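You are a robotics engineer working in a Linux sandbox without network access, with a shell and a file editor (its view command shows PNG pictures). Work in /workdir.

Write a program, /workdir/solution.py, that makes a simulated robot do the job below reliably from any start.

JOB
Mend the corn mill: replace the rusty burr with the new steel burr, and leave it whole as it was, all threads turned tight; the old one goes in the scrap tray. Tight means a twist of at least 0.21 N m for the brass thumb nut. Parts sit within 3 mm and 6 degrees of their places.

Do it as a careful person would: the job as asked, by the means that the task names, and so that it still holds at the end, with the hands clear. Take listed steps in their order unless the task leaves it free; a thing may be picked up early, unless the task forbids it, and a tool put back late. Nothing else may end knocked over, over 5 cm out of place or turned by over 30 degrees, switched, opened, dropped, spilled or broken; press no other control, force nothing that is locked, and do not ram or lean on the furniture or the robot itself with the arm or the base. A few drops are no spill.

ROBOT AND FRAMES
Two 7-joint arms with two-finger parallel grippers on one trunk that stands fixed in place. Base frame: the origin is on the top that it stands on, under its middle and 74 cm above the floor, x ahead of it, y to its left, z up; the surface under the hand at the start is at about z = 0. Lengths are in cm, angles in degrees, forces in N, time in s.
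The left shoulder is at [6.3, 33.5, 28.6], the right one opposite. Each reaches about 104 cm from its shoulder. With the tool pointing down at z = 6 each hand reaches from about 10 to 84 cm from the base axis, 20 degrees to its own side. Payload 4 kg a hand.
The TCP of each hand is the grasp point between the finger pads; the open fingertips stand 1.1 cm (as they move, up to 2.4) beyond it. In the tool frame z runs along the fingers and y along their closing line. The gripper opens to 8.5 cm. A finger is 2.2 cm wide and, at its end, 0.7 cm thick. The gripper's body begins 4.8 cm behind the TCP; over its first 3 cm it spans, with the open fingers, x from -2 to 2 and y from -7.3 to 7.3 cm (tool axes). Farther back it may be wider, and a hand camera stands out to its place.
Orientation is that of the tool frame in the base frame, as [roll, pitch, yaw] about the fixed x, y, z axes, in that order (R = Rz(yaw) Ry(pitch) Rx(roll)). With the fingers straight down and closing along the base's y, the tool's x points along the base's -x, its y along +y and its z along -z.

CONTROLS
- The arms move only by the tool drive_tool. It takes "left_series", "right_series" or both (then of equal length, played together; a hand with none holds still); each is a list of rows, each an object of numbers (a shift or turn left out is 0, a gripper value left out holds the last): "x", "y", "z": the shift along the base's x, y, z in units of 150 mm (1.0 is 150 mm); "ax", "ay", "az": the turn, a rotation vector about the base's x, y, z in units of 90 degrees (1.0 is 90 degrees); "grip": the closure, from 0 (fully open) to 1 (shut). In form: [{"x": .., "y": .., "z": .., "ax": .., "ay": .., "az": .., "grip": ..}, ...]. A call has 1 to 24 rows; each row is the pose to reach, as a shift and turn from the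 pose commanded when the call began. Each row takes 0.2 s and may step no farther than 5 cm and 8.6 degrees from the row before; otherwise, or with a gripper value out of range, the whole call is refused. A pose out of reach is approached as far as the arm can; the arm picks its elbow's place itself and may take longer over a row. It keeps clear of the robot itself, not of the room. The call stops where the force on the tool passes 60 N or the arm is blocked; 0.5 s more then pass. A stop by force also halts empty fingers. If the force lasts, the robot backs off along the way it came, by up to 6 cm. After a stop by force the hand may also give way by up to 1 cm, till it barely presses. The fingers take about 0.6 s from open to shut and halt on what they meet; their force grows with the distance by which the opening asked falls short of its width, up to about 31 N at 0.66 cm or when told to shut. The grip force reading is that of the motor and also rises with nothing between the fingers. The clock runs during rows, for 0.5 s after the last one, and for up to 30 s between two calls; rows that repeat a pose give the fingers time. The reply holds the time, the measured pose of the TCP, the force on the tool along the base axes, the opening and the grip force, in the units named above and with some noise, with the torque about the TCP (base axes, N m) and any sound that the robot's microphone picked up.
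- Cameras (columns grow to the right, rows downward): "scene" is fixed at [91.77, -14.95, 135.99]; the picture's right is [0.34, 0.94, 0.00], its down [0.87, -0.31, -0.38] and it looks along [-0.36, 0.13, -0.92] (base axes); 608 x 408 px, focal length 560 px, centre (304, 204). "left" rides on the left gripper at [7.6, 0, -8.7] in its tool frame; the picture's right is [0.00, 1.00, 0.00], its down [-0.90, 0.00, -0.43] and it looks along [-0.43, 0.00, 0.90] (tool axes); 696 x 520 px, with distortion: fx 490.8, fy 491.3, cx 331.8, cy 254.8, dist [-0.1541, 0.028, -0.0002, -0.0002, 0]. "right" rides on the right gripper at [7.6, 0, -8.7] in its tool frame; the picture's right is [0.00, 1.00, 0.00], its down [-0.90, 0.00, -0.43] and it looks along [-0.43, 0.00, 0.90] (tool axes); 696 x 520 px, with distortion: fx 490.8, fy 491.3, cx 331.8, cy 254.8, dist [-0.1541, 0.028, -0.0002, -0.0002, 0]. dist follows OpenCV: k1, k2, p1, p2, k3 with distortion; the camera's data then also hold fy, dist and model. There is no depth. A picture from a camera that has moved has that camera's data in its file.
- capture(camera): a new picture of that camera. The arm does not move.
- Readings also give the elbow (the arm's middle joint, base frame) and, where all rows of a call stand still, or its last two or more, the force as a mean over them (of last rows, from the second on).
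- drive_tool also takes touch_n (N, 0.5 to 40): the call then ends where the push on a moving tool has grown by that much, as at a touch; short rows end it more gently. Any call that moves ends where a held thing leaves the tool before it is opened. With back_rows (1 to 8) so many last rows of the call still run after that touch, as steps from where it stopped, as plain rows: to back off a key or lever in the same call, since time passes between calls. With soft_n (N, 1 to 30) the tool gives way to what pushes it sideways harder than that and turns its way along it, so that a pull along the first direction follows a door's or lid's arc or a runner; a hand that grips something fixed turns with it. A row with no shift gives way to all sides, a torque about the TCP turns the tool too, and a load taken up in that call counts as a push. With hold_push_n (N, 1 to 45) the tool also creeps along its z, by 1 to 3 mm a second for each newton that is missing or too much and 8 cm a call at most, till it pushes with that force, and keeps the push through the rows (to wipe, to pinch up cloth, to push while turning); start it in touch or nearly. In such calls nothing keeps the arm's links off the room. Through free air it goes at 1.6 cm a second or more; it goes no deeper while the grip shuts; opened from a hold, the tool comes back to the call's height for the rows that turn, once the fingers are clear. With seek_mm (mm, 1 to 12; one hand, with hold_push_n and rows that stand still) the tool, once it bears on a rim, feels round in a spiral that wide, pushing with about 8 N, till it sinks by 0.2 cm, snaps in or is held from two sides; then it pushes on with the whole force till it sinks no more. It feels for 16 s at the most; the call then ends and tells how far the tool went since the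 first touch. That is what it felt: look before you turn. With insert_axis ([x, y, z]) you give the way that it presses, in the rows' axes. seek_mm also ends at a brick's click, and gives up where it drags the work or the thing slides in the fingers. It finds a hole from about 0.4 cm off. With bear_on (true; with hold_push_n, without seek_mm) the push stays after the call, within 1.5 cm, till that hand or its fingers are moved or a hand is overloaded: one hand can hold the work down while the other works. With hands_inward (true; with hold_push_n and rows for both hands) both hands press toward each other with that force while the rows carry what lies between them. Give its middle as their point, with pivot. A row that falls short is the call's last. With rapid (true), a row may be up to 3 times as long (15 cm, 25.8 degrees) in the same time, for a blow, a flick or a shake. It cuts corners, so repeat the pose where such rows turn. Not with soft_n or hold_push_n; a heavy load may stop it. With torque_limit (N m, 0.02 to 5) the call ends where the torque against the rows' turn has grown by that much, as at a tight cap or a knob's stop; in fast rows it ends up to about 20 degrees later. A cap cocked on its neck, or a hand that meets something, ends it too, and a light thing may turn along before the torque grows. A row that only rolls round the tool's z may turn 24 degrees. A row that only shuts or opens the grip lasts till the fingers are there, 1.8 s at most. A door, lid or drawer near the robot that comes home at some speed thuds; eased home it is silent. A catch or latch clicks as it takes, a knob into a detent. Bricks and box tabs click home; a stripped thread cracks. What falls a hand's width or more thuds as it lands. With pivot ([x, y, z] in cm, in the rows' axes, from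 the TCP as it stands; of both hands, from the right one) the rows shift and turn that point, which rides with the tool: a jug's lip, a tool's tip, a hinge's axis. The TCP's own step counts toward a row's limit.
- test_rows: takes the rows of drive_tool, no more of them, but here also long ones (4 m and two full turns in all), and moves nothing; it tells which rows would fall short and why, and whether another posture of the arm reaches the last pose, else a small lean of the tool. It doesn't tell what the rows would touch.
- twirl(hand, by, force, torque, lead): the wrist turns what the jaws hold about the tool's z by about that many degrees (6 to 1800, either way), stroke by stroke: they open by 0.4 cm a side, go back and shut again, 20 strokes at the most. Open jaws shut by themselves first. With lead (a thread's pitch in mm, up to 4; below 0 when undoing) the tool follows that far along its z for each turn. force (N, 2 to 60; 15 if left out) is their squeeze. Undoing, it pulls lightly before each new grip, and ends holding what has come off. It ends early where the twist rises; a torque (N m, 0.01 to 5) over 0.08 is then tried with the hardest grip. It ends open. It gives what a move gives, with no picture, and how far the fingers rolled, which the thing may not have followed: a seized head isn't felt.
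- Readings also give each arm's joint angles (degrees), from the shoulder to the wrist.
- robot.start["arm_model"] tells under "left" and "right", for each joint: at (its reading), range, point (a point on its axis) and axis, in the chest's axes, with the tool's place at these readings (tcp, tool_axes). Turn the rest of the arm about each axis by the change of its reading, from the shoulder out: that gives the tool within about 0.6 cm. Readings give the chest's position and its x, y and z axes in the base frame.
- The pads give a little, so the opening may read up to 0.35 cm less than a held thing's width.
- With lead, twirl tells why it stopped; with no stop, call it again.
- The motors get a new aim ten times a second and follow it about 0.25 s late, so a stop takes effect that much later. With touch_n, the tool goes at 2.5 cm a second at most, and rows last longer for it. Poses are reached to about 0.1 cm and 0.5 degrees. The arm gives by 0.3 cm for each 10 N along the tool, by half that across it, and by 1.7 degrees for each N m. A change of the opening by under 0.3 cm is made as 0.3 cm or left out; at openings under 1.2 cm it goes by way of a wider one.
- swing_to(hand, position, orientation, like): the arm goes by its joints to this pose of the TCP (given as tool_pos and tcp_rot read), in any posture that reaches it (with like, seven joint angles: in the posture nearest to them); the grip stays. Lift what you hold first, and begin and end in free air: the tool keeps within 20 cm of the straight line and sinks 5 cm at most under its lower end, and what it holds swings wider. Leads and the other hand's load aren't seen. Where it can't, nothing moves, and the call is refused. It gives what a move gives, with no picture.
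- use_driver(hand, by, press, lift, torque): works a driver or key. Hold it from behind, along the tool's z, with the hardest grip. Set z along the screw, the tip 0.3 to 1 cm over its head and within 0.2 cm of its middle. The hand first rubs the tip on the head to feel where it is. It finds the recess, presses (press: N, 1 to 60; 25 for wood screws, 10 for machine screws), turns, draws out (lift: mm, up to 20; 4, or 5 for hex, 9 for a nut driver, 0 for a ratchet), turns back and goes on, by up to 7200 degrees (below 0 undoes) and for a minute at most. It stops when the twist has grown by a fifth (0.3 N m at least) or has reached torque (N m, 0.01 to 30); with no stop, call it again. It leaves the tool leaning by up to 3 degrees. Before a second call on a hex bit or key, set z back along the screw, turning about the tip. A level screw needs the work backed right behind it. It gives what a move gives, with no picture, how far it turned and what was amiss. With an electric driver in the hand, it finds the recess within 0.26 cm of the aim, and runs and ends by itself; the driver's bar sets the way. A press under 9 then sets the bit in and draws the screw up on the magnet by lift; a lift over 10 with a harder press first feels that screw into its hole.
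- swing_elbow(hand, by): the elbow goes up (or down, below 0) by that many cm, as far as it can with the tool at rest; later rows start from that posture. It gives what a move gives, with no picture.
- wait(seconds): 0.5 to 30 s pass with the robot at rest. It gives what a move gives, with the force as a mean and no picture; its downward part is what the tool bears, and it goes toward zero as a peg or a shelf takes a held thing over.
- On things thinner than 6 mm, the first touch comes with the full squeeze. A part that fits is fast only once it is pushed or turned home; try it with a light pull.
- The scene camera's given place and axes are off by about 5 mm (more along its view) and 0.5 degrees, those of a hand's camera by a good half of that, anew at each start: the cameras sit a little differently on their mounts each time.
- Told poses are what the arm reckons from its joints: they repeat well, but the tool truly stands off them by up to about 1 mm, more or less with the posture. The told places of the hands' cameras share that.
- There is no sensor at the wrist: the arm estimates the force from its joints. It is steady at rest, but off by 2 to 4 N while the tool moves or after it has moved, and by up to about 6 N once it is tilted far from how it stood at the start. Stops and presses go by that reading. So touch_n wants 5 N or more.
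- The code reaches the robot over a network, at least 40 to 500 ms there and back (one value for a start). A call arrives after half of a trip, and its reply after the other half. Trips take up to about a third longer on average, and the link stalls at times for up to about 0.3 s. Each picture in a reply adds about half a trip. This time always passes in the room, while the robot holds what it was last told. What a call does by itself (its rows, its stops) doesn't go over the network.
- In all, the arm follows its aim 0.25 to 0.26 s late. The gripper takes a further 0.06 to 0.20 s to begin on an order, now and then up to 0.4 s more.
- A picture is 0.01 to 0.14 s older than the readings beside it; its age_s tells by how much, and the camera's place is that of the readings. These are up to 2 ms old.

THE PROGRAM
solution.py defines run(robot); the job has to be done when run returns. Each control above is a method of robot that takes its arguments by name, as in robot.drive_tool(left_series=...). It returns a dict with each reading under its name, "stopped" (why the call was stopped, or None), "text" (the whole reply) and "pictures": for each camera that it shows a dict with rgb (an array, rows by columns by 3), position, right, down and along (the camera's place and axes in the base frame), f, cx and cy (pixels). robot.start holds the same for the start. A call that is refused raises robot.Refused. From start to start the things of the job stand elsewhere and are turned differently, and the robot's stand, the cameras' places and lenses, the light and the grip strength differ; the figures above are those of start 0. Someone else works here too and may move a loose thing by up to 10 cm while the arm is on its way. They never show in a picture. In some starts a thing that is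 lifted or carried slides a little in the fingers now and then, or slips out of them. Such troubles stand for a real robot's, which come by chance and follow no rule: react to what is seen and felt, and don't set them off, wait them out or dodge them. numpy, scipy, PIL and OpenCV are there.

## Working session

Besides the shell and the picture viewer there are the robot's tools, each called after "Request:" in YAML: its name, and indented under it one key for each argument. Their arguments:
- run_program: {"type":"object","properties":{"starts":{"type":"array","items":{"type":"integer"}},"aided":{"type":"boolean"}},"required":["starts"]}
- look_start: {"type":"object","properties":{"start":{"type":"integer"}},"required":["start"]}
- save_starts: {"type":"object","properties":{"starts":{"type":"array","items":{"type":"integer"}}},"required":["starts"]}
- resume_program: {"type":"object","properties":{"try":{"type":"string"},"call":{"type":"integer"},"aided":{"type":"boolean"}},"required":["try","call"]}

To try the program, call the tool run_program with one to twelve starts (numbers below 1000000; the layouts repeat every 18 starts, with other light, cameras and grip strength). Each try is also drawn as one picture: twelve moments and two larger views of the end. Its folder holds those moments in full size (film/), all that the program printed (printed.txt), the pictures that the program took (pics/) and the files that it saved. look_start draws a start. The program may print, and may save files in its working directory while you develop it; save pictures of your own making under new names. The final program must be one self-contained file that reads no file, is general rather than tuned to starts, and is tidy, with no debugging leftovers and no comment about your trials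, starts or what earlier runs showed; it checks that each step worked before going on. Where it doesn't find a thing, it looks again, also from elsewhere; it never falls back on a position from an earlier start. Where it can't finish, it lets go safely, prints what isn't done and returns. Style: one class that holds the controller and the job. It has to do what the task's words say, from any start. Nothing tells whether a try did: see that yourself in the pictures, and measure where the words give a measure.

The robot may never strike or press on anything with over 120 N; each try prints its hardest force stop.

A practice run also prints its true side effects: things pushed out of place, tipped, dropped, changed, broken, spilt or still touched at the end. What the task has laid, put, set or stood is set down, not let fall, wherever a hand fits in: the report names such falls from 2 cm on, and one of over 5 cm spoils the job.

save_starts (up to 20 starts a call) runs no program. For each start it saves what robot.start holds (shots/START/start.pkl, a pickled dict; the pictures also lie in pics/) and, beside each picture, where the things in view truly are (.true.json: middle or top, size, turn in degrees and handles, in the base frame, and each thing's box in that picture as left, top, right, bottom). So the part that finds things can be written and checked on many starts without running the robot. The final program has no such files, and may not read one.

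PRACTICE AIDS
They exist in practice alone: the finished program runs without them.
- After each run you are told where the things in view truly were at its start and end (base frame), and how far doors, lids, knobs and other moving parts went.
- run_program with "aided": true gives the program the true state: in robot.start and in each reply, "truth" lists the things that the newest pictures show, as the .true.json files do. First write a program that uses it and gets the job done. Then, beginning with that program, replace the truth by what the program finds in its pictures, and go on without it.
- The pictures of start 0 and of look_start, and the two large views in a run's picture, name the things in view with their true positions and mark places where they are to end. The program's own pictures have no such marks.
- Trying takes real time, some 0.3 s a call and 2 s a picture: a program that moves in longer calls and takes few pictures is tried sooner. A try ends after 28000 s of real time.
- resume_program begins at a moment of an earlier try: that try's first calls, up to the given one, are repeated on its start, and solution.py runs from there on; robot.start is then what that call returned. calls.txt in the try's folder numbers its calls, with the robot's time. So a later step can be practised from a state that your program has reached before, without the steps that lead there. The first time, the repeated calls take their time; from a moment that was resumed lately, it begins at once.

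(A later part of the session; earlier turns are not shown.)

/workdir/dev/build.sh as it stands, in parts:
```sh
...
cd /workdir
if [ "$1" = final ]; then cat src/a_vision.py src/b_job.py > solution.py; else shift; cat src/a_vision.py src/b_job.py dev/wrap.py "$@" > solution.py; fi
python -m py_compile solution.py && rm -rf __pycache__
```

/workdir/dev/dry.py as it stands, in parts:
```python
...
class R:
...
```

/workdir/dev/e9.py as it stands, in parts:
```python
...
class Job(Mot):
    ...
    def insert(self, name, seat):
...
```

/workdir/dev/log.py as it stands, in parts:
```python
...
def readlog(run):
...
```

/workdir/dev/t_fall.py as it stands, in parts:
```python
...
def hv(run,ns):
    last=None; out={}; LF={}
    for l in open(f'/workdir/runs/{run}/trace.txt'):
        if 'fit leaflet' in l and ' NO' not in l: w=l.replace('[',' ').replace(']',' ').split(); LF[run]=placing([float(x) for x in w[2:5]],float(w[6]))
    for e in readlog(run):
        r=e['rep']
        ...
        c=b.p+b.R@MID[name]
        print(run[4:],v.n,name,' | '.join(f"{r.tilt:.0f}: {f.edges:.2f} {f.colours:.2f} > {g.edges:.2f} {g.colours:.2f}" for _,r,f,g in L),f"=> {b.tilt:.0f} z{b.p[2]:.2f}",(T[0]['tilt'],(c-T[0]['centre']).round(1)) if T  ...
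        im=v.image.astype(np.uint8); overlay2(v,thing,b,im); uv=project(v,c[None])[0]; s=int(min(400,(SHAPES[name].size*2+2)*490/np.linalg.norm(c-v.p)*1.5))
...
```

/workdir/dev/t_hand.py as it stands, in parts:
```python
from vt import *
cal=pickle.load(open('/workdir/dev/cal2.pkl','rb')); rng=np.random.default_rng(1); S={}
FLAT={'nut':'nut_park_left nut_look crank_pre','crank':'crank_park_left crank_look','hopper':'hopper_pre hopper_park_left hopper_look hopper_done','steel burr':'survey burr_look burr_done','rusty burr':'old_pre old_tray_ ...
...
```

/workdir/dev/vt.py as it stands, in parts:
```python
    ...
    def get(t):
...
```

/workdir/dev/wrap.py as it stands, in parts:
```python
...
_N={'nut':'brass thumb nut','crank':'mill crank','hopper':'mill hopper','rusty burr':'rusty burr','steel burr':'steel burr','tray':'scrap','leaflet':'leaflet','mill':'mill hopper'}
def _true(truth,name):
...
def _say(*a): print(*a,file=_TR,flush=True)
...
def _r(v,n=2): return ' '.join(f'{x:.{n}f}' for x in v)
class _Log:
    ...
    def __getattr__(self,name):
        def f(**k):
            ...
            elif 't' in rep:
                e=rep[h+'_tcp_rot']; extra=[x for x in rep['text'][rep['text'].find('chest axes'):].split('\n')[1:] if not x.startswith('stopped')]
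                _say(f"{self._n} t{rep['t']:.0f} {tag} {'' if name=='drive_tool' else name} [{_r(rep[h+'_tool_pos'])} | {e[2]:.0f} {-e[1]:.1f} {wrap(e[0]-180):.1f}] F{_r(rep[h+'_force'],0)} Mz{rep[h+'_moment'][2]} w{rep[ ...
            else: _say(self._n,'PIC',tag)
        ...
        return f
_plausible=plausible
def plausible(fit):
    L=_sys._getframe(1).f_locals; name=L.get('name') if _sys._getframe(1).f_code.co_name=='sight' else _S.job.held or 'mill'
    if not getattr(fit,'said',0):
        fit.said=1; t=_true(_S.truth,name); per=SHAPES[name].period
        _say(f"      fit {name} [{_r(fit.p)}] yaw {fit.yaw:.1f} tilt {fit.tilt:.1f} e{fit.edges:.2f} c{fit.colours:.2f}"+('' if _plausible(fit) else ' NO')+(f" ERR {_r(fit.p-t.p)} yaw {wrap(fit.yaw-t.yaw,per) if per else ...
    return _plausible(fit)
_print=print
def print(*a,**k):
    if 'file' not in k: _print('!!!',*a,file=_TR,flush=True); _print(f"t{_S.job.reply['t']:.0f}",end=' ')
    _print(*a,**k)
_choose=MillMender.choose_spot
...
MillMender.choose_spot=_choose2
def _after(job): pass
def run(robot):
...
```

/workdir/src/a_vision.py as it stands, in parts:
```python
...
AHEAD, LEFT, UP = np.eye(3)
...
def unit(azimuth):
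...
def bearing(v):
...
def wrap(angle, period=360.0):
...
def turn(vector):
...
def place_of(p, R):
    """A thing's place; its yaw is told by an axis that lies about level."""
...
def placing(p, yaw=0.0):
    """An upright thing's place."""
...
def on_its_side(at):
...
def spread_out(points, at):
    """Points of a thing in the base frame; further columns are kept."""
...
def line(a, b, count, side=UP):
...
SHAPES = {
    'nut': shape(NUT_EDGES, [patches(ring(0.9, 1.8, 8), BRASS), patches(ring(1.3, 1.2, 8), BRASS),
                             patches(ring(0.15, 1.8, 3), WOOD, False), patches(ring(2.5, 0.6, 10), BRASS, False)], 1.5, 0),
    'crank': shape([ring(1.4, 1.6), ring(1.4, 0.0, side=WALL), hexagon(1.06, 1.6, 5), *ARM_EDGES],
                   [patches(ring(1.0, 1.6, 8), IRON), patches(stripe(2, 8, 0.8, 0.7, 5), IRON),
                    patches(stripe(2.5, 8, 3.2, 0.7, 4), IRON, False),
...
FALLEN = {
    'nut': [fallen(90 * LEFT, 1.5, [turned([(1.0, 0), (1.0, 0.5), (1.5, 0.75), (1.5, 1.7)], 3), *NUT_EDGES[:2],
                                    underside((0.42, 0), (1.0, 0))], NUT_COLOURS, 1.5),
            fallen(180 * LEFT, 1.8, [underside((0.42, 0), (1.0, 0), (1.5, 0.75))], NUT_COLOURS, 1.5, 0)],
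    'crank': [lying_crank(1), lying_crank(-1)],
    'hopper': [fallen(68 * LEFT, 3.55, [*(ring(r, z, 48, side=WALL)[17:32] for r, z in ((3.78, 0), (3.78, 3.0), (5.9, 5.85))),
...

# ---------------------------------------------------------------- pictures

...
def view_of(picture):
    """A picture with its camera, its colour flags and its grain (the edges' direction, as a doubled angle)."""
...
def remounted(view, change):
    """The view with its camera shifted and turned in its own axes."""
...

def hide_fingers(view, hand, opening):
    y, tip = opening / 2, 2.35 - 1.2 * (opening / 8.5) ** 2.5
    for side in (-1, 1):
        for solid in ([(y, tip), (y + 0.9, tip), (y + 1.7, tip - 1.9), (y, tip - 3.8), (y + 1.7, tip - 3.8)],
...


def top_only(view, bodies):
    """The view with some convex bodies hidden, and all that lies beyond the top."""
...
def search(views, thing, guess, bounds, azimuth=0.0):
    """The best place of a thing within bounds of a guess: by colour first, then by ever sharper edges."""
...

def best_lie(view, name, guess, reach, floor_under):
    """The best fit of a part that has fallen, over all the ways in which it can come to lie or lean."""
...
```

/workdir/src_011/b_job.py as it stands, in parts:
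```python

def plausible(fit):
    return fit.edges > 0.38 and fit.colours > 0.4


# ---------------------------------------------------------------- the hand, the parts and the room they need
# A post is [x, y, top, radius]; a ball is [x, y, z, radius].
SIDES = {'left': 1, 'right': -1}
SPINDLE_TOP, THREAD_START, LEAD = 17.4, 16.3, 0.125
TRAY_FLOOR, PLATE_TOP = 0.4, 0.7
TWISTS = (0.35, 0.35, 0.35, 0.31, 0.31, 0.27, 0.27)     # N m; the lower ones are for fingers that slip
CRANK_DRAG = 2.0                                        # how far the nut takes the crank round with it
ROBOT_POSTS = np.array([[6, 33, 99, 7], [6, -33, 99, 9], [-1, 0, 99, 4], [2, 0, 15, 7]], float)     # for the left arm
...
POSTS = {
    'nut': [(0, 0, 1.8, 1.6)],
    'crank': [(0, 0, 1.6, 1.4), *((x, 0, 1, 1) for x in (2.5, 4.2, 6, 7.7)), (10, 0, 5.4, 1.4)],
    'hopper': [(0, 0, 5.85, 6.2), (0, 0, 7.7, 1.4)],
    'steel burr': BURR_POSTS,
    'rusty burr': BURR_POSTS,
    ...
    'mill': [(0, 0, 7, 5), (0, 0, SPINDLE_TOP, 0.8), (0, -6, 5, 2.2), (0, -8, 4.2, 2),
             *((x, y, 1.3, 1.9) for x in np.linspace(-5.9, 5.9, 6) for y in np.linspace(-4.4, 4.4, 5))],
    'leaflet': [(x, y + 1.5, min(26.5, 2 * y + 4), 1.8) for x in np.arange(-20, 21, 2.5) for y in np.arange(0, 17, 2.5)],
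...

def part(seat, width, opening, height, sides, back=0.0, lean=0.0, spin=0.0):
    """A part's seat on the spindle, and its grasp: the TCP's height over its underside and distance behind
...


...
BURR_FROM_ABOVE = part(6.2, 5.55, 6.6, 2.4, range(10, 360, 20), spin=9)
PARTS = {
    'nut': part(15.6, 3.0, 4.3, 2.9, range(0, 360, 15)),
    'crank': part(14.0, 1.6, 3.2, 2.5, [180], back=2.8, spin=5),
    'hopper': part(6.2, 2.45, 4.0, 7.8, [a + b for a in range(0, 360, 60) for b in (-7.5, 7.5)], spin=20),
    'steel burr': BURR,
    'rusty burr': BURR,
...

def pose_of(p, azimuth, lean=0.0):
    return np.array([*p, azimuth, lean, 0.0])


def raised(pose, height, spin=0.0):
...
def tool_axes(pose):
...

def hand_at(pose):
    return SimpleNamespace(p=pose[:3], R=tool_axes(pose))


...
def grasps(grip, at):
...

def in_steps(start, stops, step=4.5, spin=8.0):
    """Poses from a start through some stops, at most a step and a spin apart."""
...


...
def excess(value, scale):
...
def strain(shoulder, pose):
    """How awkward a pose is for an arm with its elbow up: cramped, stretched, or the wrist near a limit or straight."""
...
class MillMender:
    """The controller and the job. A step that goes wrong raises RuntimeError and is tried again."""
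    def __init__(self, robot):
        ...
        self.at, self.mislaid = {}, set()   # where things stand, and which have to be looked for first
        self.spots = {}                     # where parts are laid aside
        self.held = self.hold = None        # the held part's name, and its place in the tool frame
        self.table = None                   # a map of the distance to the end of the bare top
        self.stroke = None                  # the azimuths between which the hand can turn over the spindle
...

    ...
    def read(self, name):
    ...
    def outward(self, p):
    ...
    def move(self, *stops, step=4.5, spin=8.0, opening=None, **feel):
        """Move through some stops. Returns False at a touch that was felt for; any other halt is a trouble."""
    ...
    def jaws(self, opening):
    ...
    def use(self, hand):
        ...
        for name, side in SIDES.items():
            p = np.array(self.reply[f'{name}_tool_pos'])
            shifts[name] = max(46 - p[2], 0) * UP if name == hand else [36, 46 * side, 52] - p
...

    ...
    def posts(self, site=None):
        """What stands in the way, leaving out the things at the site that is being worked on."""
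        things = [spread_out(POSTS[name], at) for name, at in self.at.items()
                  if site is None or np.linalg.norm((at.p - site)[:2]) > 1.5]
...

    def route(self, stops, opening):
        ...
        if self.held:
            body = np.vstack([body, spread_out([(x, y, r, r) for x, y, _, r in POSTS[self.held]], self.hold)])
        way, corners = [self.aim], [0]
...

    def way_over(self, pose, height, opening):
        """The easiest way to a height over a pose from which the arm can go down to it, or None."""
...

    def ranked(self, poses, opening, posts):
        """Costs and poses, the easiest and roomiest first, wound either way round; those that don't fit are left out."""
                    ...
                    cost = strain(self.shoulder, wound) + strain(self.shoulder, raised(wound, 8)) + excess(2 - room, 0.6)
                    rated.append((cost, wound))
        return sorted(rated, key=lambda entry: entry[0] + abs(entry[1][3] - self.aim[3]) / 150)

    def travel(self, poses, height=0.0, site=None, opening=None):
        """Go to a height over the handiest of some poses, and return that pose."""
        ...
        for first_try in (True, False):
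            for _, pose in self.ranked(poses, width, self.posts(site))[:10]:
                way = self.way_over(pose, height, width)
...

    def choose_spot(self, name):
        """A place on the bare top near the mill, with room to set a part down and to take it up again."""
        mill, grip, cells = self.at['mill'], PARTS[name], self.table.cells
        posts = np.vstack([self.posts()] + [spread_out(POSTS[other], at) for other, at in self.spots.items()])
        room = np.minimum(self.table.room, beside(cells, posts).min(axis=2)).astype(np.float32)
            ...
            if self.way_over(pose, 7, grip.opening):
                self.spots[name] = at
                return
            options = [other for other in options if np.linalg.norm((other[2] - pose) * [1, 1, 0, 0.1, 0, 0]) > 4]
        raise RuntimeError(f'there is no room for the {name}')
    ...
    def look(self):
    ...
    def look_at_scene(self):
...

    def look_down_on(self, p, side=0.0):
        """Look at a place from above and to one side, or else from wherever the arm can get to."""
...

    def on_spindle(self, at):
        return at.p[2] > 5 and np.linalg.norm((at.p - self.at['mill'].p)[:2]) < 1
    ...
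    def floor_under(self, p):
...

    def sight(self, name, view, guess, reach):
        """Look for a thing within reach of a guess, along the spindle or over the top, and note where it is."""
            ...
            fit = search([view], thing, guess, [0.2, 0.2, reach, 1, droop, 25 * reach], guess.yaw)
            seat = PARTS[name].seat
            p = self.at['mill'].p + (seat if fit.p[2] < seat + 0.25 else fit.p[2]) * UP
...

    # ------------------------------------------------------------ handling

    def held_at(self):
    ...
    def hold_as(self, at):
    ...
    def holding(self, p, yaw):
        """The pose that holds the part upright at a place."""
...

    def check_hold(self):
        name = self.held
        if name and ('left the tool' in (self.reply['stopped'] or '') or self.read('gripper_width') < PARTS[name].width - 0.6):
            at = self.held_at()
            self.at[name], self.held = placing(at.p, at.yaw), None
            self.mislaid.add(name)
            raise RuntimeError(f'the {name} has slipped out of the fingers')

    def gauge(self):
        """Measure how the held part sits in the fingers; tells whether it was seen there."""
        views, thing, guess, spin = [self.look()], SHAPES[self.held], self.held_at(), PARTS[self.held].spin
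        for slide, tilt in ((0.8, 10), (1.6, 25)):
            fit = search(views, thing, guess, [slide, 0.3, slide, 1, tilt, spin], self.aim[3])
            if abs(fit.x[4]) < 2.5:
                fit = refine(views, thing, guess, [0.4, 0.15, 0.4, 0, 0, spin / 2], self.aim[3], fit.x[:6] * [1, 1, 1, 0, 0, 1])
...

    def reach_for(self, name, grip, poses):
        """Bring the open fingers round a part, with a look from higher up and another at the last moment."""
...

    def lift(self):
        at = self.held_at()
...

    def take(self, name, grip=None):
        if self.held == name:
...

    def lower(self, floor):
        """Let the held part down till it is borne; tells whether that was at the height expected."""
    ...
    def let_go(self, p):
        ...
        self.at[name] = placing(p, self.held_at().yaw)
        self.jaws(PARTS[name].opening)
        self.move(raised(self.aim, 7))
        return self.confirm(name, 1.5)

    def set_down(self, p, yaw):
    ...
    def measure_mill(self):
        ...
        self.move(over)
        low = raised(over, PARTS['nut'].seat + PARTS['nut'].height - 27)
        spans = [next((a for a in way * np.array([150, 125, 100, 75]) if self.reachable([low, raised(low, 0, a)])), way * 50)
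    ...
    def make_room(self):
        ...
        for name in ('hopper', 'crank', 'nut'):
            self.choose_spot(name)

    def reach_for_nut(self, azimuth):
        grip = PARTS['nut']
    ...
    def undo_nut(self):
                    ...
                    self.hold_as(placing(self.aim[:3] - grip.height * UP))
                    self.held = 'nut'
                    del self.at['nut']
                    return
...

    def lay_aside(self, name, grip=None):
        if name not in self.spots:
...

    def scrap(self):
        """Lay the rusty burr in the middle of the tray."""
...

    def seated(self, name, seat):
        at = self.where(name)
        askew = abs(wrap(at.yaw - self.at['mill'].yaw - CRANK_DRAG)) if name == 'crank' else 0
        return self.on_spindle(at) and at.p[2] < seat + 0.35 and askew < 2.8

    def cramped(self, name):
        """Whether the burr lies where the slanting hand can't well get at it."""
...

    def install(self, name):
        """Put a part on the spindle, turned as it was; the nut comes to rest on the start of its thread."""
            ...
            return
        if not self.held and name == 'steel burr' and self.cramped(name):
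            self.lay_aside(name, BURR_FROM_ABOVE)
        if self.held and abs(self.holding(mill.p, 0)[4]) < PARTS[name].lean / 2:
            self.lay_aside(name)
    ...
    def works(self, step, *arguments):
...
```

```bash
cd /workdir && python - <<'E'
s=open('src/b_job.py').read()
def rep(a,b):
    global s
    assert s.count(a)==1,(s.count(a),a)
    s=s.replace(a,b)
def between(a,b,new):
    global s
    i=s.index(a); j=s.index(b,i); s=s[:i]+new+s[j:]

rep("CRANK_DRAG = 2.0 ","CRANK_DRAG = 3.0 ")
rep("""             *((x, y, 1.3, 1.9) for x in""","""             *((x, y, 1.4, 0.7) for x in (-6.2, 6.2) for y in (-4.7, 4.7)),
             *((x, y, PLATE_TOP, 1.8) for x in""")
between("def part(seat,","def pose_of(",'''def grip_of(width, opening, point=(0, 0, 0), height=0.0, sides=(), back=0.0, lean=0.0, spin=0.0):
    """A way to hold a part: the TCP's height over a point of it and distance behind that, the azimuths at which
    the pads lie flat on it, and how far it may spin in them."""
    return SimpleNamespace(width=width, opening=opening, point=np.array(point), height=height,
                           sides=np.array(sides, float), back=back, lean=lean, spin=spin)


# The spindle stands far above a seated burr, so the hand takes that from aslant.
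BURR_GRIP = grip_of(5.55, 6.6, height=3.05, sides=range(10, 360, 20), back=0.4, lean=33, spin=9)
GRIPS = {
    'nut': grip_of(3.0, 4.3, height=2.9, sides=range(0, 360, 15)),
    'crank': grip_of(1.6, 3.2, height=2.5, sides=[180], back=2.8, spin=5),
    'hopper': grip_of(2.45, 4.0, height=7.8, sides=[a + b for a in range(0, 360, 60) for b in (-7.5, 7.5)], spin=20),
    'steel burr': BURR_GRIP,
    'rusty burr': BURR_GRIP,
}
# A part that has fallen over, or lies in a corner, is pinched across something round.
PINCHES = {
    'nut': grip_of(3.0, 4.4, (0, 0, 1.25)),
    'crank': grip_of(2.7, 4.6, (10, 0, 3.5)),
    'hopper': grip_of(2.5, 4.2, (0, 0, 6.9)),
    'upturned hopper': grip_of(7.5, 8.5, (0, 0, 1.2)),
    'steel burr': grip_of(5.55, 6.8, (0, 0, 1.1)),
    'rusty burr': grip_of(5.55, 6.8, (0, 0, 1.1)),
}


def balls_of(name, at):
    return spread_out([(x, y, radius, radius) for x, y, _, radius in POSTS[name]], at)


def posts_of(name, at):
    if at.tilt < 45:
        return spread_out(POSTS[name], at)
    return np.array([(x, y, z + radius, radius) for x, y, z, radius in balls_of(name, at)])


def bodies_of(posts, at):
    """The corners of each post, up to a height."""
    return [spread_out([[x, y, z] + radius * unit(a) for z in (0, min(top, 30)) for a in range(0, 360, 45)], at)
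            for x, y, top, radius in posts]


''')
rep("""def in_steps(""",'''def pinches(name, at):
    """The grip for a part as it lies, and the poses that take it there with the closing line across its axis."""
    grip = PINCHES['upturned hopper' if name == 'hopper' and at.tilt > 135 else name]
    centre, poses = at.p + at.R @ grip.point, []
    for side in (90, 270) if name == 'crank' else (0, 180) if on_its_side(at) else range(0, 360, 20):
        for lean in (-35, -15, 0, 15, 30, 45):
            axes = tool_axes(pose_of(centre, at.yaw + side, lean))
            lowest = centre[2] + 0.8 * axes[2, 2] - 1.1 * abs(axes[2, 0])
            p = centre - (fingertip(grip.width) - 0.8) * axes[:, 2] + max(0.2 - lowest, 0) * UP
            if grip is not PINCHES['hopper'] or axes[:, 2] @ at.R[:, 2] < -0.3:
                poses.append(pose_of(p, at.yaw + side, lean))
    return grip, poses


def rocking(at, pose):
    """The change of lean that takes a pinched part to its next lie toward upright, and what speaks against that pose."""
    tipped = np.degrees(np.arctan2(at.R[:, 2] @ unit(pose[3]), at.R[2, 2]))
    wanted, allowed = (np.copysign(95, -pose[4]), 8) if abs(tipped) > 135 else (tipped, 32)
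    change = np.clip(pose[4] + wanted, -45, 55) - pose[4]
    if abs(wanted - change) > allowed:
        return 0.0, 20 + excess(-pose[4], 15)
    return change, excess(abs(wanted - change), 10) + excess(-pose[4], 15)


def in_steps(''')
rep("""        self.spots = {}                     # where parts are laid aside
        self.held = self.hold = None        # the held part's name, and its place in the tool frame
""","""        self.tumbled = set()                # the parts that may have fallen over
        self.spots = {}                     # where parts are laid aside
        self.held = self.grip = None        # the held part's name, and the grip
        self.hold = None                    # its place in the tool frame; that frame is upright when it is set down
""")
rep("things = [spread_out(POSTS[name], at) for name, at in self.at.items()","things = [posts_of(name, at) for name, at in self.at.items()")
rep("body = np.vstack([body, spread_out([(x, y, r, r) for x, y, _, r in POSTS[self.held]], self.hold)])","body = np.vstack([body, balls_of(self.held, self.hold)])")
rep("def ranked(self, poses, opening, posts):","def ranked(self, poses, opening, posts, bother=None):")
rep("""                    rated.append((cost, wound))""","""                    rated.append((cost + (bother(wound) if bother else 0), wound))""")
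rep("def travel(self, poses, height=0.0, site=None, opening=None):","def travel(self, poses, height=0.0, site=None, opening=None, bother=None):")
rep("self.ranked(poses, width, self.posts(site))[:10]","self.ranked(poses, width, self.posts(site), bother)[:10]")
rep("mill, grip, cells = self.at['mill'], PARTS[name], self.table.cells","mill, grip, cells = self.at['mill'], GRIPS[name], self.table.cells")
rep("[spread_out(POSTS[other], at) for other, at in self.spots.items()]","[posts_of(other, at) for other, at in self.spots.items()]")

between("    def look_down_on(","    def on_spindle(",'''    def look_down_on(self, p, side=0.0, distance=29.0):
        """Look at a place from above and to one side, or else from wherever the arm can get to."""
        def poses(spins):
            at_place = [pose_of(p, self.outward(p) + side + spin, lean) for spin in spins for lean in (5, 20, 35)]
            return [drawn_back(pose, distance) for pose in at_place]

        if not self.works(self.travel, poses((0, -30, 30))):
            self.works(self.travel, poses(range(60, 301, 30)))
        return self.look()

''')
rep("""def hand_at(pose):""","""def drawn_back(pose, distance):
    return pose - np.pad(distance * tool_axes(pose)[:, 2], (0, 3))


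def hand_at(pose):""")
between("    def sight(self","    # ------------------------------------------------------------ handling",'''    def uncluttered(self, view, name):
        """The view without the robot and the things that a part could be taken for."""
        others = set(self.at) - self.mislaid - {name, 'mill'} - ({'tray'} if name == 'rusty burr' else set())
        bodies = [body for other in others for body in bodies_of(POSTS[other], self.at[other])]
        return top_only(view, bodies + bodies_of(ROBOT_POSTS * [1, SIDES[self.hand], 1, 0.75], placing((0, 0, 0))))

    def best_fit(self, name, view, guess, reach):
        """How a thing best fits a view within reach of a guess, along the spindle or over the top."""
        thing = SHAPES[name]
        if self.on_spindle(guess):
            droop = 14 if name == 'crank' else 5
            fit = search([view], thing, guess, [0.2, 0.2, reach, 1, droop, 25 * reach], guess.yaw)
            fit.p, fit.tilt = self.at['mill'].p + (SEATS[name] if fit.p[2] < SEATS[name] + 0.25 else fit.p[2]) * UP, 0.0
        elif name in self.tumbled:
            fit = best_lie(self.uncluttered(view, name), name, placing(guess.p * [1, 1, 0]), reach, self.floor_under)
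        else:
            fit = search([view], thing, guess, [reach, reach, 0, 0, 0, 180])
            floor = self.floor_under(fit.p) if name in GRIPS else 0.0
            if floor != guess.p[2]:
                fit = search([view], thing, placing([*fit.p[:2], floor], fit.yaw), [1, 1, 0, 0, 0, 180])
        return fit

    def note(self, name, fit):
        """Note where a thing is, if it fits well enough."""
        if plausible(fit):
            self.at[name] = place_of(fit.p, fit.R) if fit.tilt > 6 else placing(fit.p, fit.yaw)
            self.mislaid.discard(name)
        return plausible(fit)

    def sight(self, name, view, guess, reach):
        return self.note(name, self.best_fit(name, view, guess, reach))

    def glimpse(self, name, view, guess):
        """Look for a thing in a wide view, and from nearer by where no more than its colour shows."""
        fit = self.best_fit(name, view, guess, 1.2 * np.linalg.norm(view.p - guess.p) ** 0.8)
        if not plausible(fit) and fit.colours > 0.7 and name in self.tumbled:
            fit = self.best_fit(name, self.look_down_on(fit.p, distance=18), fit, 10)
        return self.note(name, fit)

    def where(self, name):
        """Where a thing is. A mislaid one is looked for where it was last, from several sides, and then all round."""
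        if name in self.at and name not in self.mislaid:
            return self.at[name]
        mill = self.at['mill']
        last = self.at.pop(name, None) or placing(mill.p + 15 * unit(mill.yaw))
        outlooks = [(last.p, side) for side in (0, 90, -90)]
        outlooks += [(mill.p + 22 * unit(mill.yaw + a), 0) for a in (0, 60, 180, 120)]
        try:
            for p, side in outlooks:
                view = self.look_down_on(p * [1, 1, 0.5], side)
                if name in SEATS and np.linalg.norm((p - mill.p)[:2]) < 4:
                    length = SPINDLE_TOP - SEATS[name] + 1
                    if self.sight(name, view, placing(mill.p + (SPINDLE_TOP + 0.5 - length / 2) * UP, last.yaw), length / 2):
                        return self.at[name]
                if self.glimpse(name, view, placing(p * [1, 1, 0])) or side and self.glimpse(name, self.look_at_scene(), mill):
                    return self.at[name]
            self.tumbled |= {name} & set(FALLEN)
            raise RuntimeError(f'the {name} is nowhere to be seen')
        finally:
            self.at.setdefault(name, last)

    def confirm(self, name, leeway):
        """Look again at a thing. It is a trouble if it is gone, or has moved by more than the leeway."""
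        before = self.at[name]
        if not self.sight(name, self.look(), before, 0.8 if self.on_spindle(before) else 11):
            self.mislaid.add(name)
            raise RuntimeError(f'the {name} is not where it was')
        at = self.at[name]
        period = 360 if on_its_side(at) else SHAPES[name].period
        spin = wrap(at.yaw - before.yaw, period) if period else 0.0
        at.yaw = before.yaw + spin
        at.R = at.R if at.tilt else turn(at.yaw * UP)
        if np.linalg.norm(at.p - before.p) > leeway or max(abs(spin), abs(at.tilt - before.tilt)) > 15 * leeway:
            raise RuntimeError(f'the {name} has moved')
        return at

''')
between("    def check_hold(","    def gauge(",'''    def check_hold(self):
        name = self.held
        if name and ('left the tool' in (self.reply['stopped'] or '') or self.read('gripper_width') < self.grip.width - 0.6):
            self.lose_sight()
            raise RuntimeError(f'the {name} has slipped out of the fingers')

    def lose_sight(self):
        """The held part is loose somewhere below, and may lie anyhow."""
        name, at = self.held, self.held_at()
        self.at[name], self.held = placing(at.p, at.yaw), None
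        self.mislaid.add(name)
        self.tumbled.add(name)

''')
rep("self.held_at(), PARTS[self.held].spin","self.held_at(), self.grip.spin")
between("    def reach_for(self","    def lift(",'''    def reach_for(self, name, grip, poses, bother=None):
        """Bring the open fingers round a part, with a look from higher up and another at the last moment."""
        at = self.at[name]
        grasp = self.travel(poses, 7, at.p, grip.opening + 1, bother)
        for height, leeway in ((2.5, 1.5), (0.0, 1.0)):
            before, at = at, self.confirm(name, leeway)
            offset = turn((at.yaw - before.yaw) * UP) @ (grasp[:3] - before.p - before.R @ grip.point)
            grasp = pose_of(at.p + at.R @ grip.point + offset, grasp[3] + at.yaw - before.yaw, grasp[4])
            if height:
                self.move(raised(grasp, height), opening=grip.opening)
        self.move(raised(grasp, 2))
        if not self.move(grasp, step=1.0, touch_n=10) and self.aim[2] > grasp[2] + (0.8 if bother else 0.3):
            raise RuntimeError(f'the fingers met something at the {name}')
        self.grip = grip

    def pinch(self, name):
        if abs(self.jaws(0) - self.grip.width) > 0.3:
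            raise RuntimeError(f'the fingers did not close on the {name}')

''')
between("    def take(self","    def lower(",'''    def awkward(self, name):
        """Whether a part is held askew, has fallen over, or stands where its proper grip can't well be had."""
        if self.held:
            return self.grip is not GRIPS[name]
        at, grip = self.where(name), GRIPS[name]
        if at.tilt or self.on_spindle(at) or self.at_its_spot(name):
            return at.tilt > 0
        options = self.ranked(grasps(grip, at), grip.opening + 1, self.posts(at.p))[:10]
        return not any(self.way_over(pose, 7, grip.opening + 1) for cost, pose in options if cost < 8)

    def at_its_spot(self, name):
        return name in self.spots and np.linalg.norm(self.at[name].p - self.spots[name].p) < 1.5

    def pinch_as_it_lies(self, name):
        """Pick a part up so that the hand can rock it toward upright about the closing line."""
        lie = self.at[name]
        self.reach_for(name, *pinches(name, lie), bother=lambda pose: rocking(lie, pose)[1])
        self.pinch(name)
        at = self.at.pop(name)
        rocked = self.aim + [0, 0, 0, 0, rocking(at, self.aim)[0], 0]
        frame = tool_axes(self.aim) @ tool_axes(rocked).T @ turn(at.yaw * UP)
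        corners = np.vstack(bodies_of(POSTS[name][:1], at))
        middle = corners.mean(axis=0)
        self.hold_as(place_of(middle + ((corners - middle) @ frame[:, 2]).min() * frame[:, 2], frame))
        self.held = name
        self.lift()

    def set_right(self, name):
        """See to it that a part stands upright with room round it; it is rocked by a quarter turn at a time."""
        for _ in range(5):
            if not self.awkward(name):
                return
            if not self.held:
                self.spot_for(name)
                self.pinch_as_it_lies(name)
            self.carry_aside(name, bother=lambda pose: strain(self.shoulder, pose * [1, 1, 1, 1, -1, 1]))
            self.move(raised(self.aim, -7), step=0.6, touch_n=7)
            self.lose_sight()
            self.jaws(self.grip.opening)
            self.move(drawn_back(self.aim, 4), raised(drawn_back(self.aim, 4), 4), step=2.0)
        raise RuntimeError(f'the {name} will not stand')

    def take(self, name):
        self.set_right(name)
        if self.held:
            return
        self.reach_for(name, GRIPS[name], grasps(GRIPS[name], self.at[name]))
        self.pinch(name)
        self.hold_as(self.at[name])
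        self.hold.p[1], self.held = 0.0, name
        if not self.gauge():
            self.held = None
            raise RuntimeError(f'the {name} does not sit right in the fingers')
        del self.at[name]
        self.tumbled.discard(name)
        self.lift()

    def carry(self, p, yaws, height, bother=None):
        """Bring the held part to a height over a place, turned as suits the arm best; returns its yaw."""
        pose = self.travel([self.holding(p, yaw) for yaw in yaws], height, p, bother=bother)
        return bearing((tool_axes(pose) @ self.hold.R)[:, 0])

    def carry_aside(self, name, bother=None):
        spot = self.spot_for(name)
        return self.carry(spot.p, [spot.yaw] if name == 'crank' else range(0, 360, 15), 3.5, bother)

''')
rep("self.jaws(PARTS[name].opening)\n        self.move(raised(self.aim, 7))\n        return","self.jaws(self.grip.opening)\n        self.move(raised(self.aim, 7))\n        return")
rep('''    def choose_spot(self, name):
        """A place on the bare top near the mill, with room to set a part down and to take it up again."""
''','''    def spot_for(self, name):
        """A place on the bare top near the mill, with room to set a part down and to take it up again."""
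        if name in self.spots:
            return self.spots[name]
''')
rep("""                self.spots[name] = at
                return
""","""                self.spots[name] = at
                return at
""")
rep("            self.choose_spot(name)\n\n    def reach_for_nut","            self.spot_for(name)\n\n    def reach_for_nut")
between("    def lay_aside(","    def scrap(",'''    def lay_aside(self, name):
        spot = self.spot_for(name)
        self.set_right(name)
        if not self.held and self.at_its_spot(name):
            return
        self.take(name)
        if not self.set_down(spot.p, self.carry_aside(name)):
            self.table.room[np.linalg.norm(self.table.cells - spot.p, axis=2) < 5 + POSTS[name][0][3]] = 0
            del self.spots[name]
            raise RuntimeError(f'something lies where the {name} was to go')

''')
between("    def seated(","    def install(",'''    def seated(self, name, seat):
        at = self.where(name)
        askew = abs(wrap(at.yaw - self.at['mill'].yaw)) if name == 'crank' else 0
        return self.on_spindle(at) and at.p[2] < seat + 0.35 and askew < 5

''')
rep("""        if not self.held and name == 'steel burr' and self.cramped(name):
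            self.lay_aside(name, BURR_FROM_ABOVE)
        if self.held and abs(self.holding(mill.p, 0)[4]) < PARTS[name].lean / 2:""","""        if self.held and abs(self.holding(mill.p, 0)[4]) < self.grip.lean / 2:""")
rep("""                    self.held = 'nut'
""","""                    self.held = 'nut'
""")
s=s.replace("PARTS[name].seat","SEATS[name]").replace("PARTS['nut'].seat","SEATS['nut']").replace("PARTS[","GRIPS[")
rep("TRAY_FLOOR, PLATE_TOP = 0.4, 0.7\n","SEATS = {'nut': 15.6, 'crank': 14.0, 'hopper': 6.2, 'steel burr': 6.2, 'rusty burr': 6.2}\nTRAY_FLOOR, PLATE_TOP = 0.4, 0.7\n")
open('src/b_job.py','w').write(s)
s=open('src/a_vision.py').read()
rep("""def hide_fingers(view, hand, opening):
    y, tip = opening / 2, 2.35 - 1.2 * (opening / 8.5) ** 2.5
""",'''def fingertip(opening):
    """How far the fingertips stand beyond the TCP."""
    return 2.35 - 1.2 * (opening / 8.5) ** 2.5


def hide_fingers(view, hand, opening):
    y, tip = opening / 2, fingertip(opening)
''')
open('src/a_vision.py','w').write(s)
E
grep -n "PARTS\|choose_spot" src/*.py dev/wrap.py dev/dry.py
```

```text
dev/wrap.py:63:_choose=MillMender.choose_spot
dev/wrap.py:66:MillMender.choose_spot=_choose2
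dev/dry.py:10:for n in('nut','crank','hopper','rusty burr'): W[n]=placing(M.p+PARTS[n].seat*UP,M.yaw)
dev/dry.py:33:                    fl=(16.3 if self.held=='nut' else PARTS[self.held].seat) if np.hypot(*(p-M.p)[:2])<1 else 0.4 if np.hypot(*(p-W['tray'].p)[:2])<3 else 0
dev/dry.py:38:                    n=min(PARTS,key=lambda n:np.linalg.norm(W[n].p+PARTS[n].height*UP-(PARTS[n].back)*unit(bearing(H.R[:,0]))-H.p)); w=PARTS[n].width
```

```bash
cd /workdir && python - <<'E'
s=open('src/b_job.py').read()
def rep(a,b):
    global s
    assert s.count(a)==1,(s.count(a),a)
    s=s.replace(a,b)
rep("def glimpse(self, name, view, guess):","def glimpse(self, name, view, guess, reach):")
rep("fit = self.best_fit(name, view, guess, 1.2 * np.linalg.norm(view.p - guess.p) ** 0.8)","fit = self.best_fit(name, view, guess, reach)")
rep("""                if self.glimpse(name, view, placing(p * [1, 1, 0])) or side and self.glimpse(name, self.look_at_scene(), mill):
                    return self.at[name]
""","""                if self.glimpse(name, view, placing(p * [1, 1, 0]), 25):
                    return self.at[name]
                if side and self.glimpse(name, self.look_at_scene(), mill, 50):
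                    return self.at[name]
""")
rep("""

def plausible(fit):
    return fit.edges > 0.38 and fit.colours > 0.4
""","")
open('src/b_job.py','w').write(s)
s=open('src/a_vision.py').read()
rep("""def best_lie(""","""def plausible(fit):
    return fit.edges > 0.38 and fit.colours > 0.4


def best_lie(""")
open('src/a_vision.py','w').write(s)
s=open('dev/wrap.py').read()
i=s.index("_plausible=plausible"); j=s.index("_print=print")
s=s[:i]+'''_plausible=plausible
_MID={'nut':(0,0,0.9),'crank':(4.9,0,2.7),'hopper':(0,0,3.85),'steel burr':(0,0,1.1),'rusty burr':(0,0,1.1)}
def plausible(fit):
    L=_sys._getframe(1).f_locals; name=L.get('name') if _sys._getframe(1).f_code.co_name in('note','glimpse') else _S.job.held or 'mill'
    if not getattr(fit,'said',0):
        fit.said=1; t=_true(_S.truth,name); per=SHAPES[name].period; e=fit.p-t.p if t else 0
        if t and name in _MID and max(t.tilt,fit.tilt)>15: e=fit.p+fit.R@_MID[name]-[x['centre'] for x in _S.truth if x['name']==_N[name]][0]
        _say(f"      fit {name} [{_r(fit.p)}] yaw {fit.yaw:.1f} tilt {fit.tilt:.1f} e{fit.edges:.2f} c{fit.colours:.2f}"+('' if _plausible(fit) else ' NO')+(f" ERR {_r(e)} yaw {wrap(fit.yaw-t.yaw,per) if per else 0:.1f} true tilt {t.tilt}" if t else '')+(' mount '+_r(fit.x[6:]) if fit.x[6:].any() else ''))
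    return _plausible(fit)
'''+s[j:]
i=s.index("_choose=MillMender"); j=s.index("def _after")
s=s[:i]+'''_choose=MillMender.spot_for
def _choose2(self,name):
    new=name not in self.spots; at=_choose(self,name)
    if new: _say('   SPOT',name,_r(at.p,0),round(at.yaw))
    return at
MillMender.spot_for=_choose2
'''+s[j:]
open('dev/wrap.py','w').write(s)
s=open('dev/dry.py').read()
s=s.replace("PARTS[n].seat","SEATS[n]").replace("PARTS[self.held].seat","SEATS[self.held]").replace("PARTS","GRIPS")
open('dev/dry.py','w').write(s)
E
sh dev/build.sh dev && for s in 1 10; do python dev/dry.py $s; grep -c . /tmp/dry$s/trace.txt; grep "SPOT\|!!!" /tmp/dry$s/trace.txt; done
cat > dev/t_lies.py <<'E'
"""run the real wide search on all pictures taken after the drops of run 012"""
import sys,os,re,time; sys.path.insert(0,'/workdir/dev'); from log import *
os.makedirs('/tmp/tl',exist_ok=True); os.chdir('/tmp/tl'); exec(open('/workdir/src/a_vision.py').read()+open('/workdir/src/b_job.py').read()+open('/workdir/dev/wrap.py').read().split('_plausible=')[0])
MID={'nut':(0,0,0.9),'crank':(4.9,0,2.7),'hopper':(0,0,3.85),'steel burr':(0,0,1.1),'rusty burr':(0,0,1.1)}
for s in sys.argv[1:]:
    run=f'012_start{s}'; J=MillMender(SimpleNamespace(start={})); drops={}; name=None; true={}; n=0
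    for l in open(f'/workdir/runs/{run}/trace.txt'):
        w=l.replace('[',' ').replace(']',' ').split()
        if w and w[0]=='fit' and ' NO' not in l and w[1] in('mill','leaflet','tray') and (name is None or w[1]=='tray'): J.at[w[1]]=placing([float(w[2]),float(w[3]),0],float(w[6]))
        if 'DROP' in l and 'NOT' not in l: name=l.split('DROP ')[1].split(' row')[0]; k=0
        if name and len(w)>1 and w[1]=='PIC' and (len(w)==2 or w[2]=='look_down_on' or w[2].startswith('look_at')): drops[int(w[0])]=name
    last=None; known={}
    for e in readlog(run):
        r=e['rep']
        if 't' in r: last=r
        if not(r.get('pictures') and e['name']=='capture'): continue
        h=list(r['pictures'])[0]
        if h!='scene': J.hand=h
        for t in r.get('truth') or []: known[t['name']]=t
        if e['n'] not in drops: continue
        name=drops[e['n']]; v=view_of(pic(e)); mill=J.at['mill']
        if h!='scene':
            v=remounted(v,e['mount']); hide_fingers(v,SimpleNamespace(p=np.array(last[h+'_tool_pos']),R=Rotation.from_euler('xyz',last[h+'_tcp_rot'],degrees=True).as_matrix()),last[h+'_gripper_width'])
        for o in SEATS:
            t=_true(list(known.values()),o); J.at.pop(o,None)
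            if t is not None and o!=name and t.tilt<15 and t.p[2]>-1: J.at[o]=placing(t.p,t.yaw)
        J.tumbled={name}; c=v.p-v.R[:,2]*v.p[2]/v.R[2,2]; t0=time.time()
        f=J.best_fit(name,v,mill if h=='scene' else placing(c),50 if h=='scene' else 25)
        T=[t for t in r.get('truth') or [] if t['name']==_N[name]]; m=f.p+f.R@MID[name]
        d=np.linalg.norm(m-T[0]['centre']) if T else None
        print(s,e['n'],h[:2],name,f'z{v.p[2]:.0f} tilt {f.tilt:.0f} e{f.edges:.2f} c{f.colours:.2f}','OK' if plausible(f) else 'hint' if f.colours>0.7 else 'no',(f"true {T[0]['tilt']} z{T[0]['centre'][2]:.0f} d{d:.1f}" if T else f'unseen {m.round(0)}'),'FALSE' if plausible(f) and (d is None or d>1.5 or abs(f.tilt-T[0]['tilt'])>25) else '',f'{time.time()-t0:.0f}s',flush=True)
E
grep -n "PIC" runs/012_start37/trace.txt | sed -n 12,30p
```

```text
t342 The mill is mended.
t342 cpu 4
317
   SPOT hopper 44 -10 0 0
   SPOT crank 58 -18 0 90
   SPOT nut 60 -32 0 0
!!! The mill is mended.
!!! cpu 4
t317 The mill is mended.
t317 cpu 4
311
   SPOT hopper -2 -16 0 90
   SPOT crank 28 -4 0 90
   SPOT nut 28 -26 0 90
!!! The mill is mended.
!!! cpu 4
77:61 PIC 
80:64 PIC 
84:68 PIC lay_aside.take.reach_for.confirm:crank
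87:70 PIC lay_aside.take.reach_for.confirm:crank
92:74 PIC lay_aside.take.gauge:crank
101:80 PIC look_down_on
103:82 PIC look_down_on
104:83 PIC look_at_scene
108:85 PIC 
110:87 PIC 
112:89 PIC 
114:91 PIC lay_aside.take.reach_for.confirm:hopper
117:93 PIC lay_aside.take.reach_for.confirm:hopper
122:97 PIC lay_aside.take.gauge:hopper
131:103 PIC look_down_on
133:105 PIC look_down_on
134:106 PIC look_at_scene
138:108 PIC 
140:110 PIC 
```

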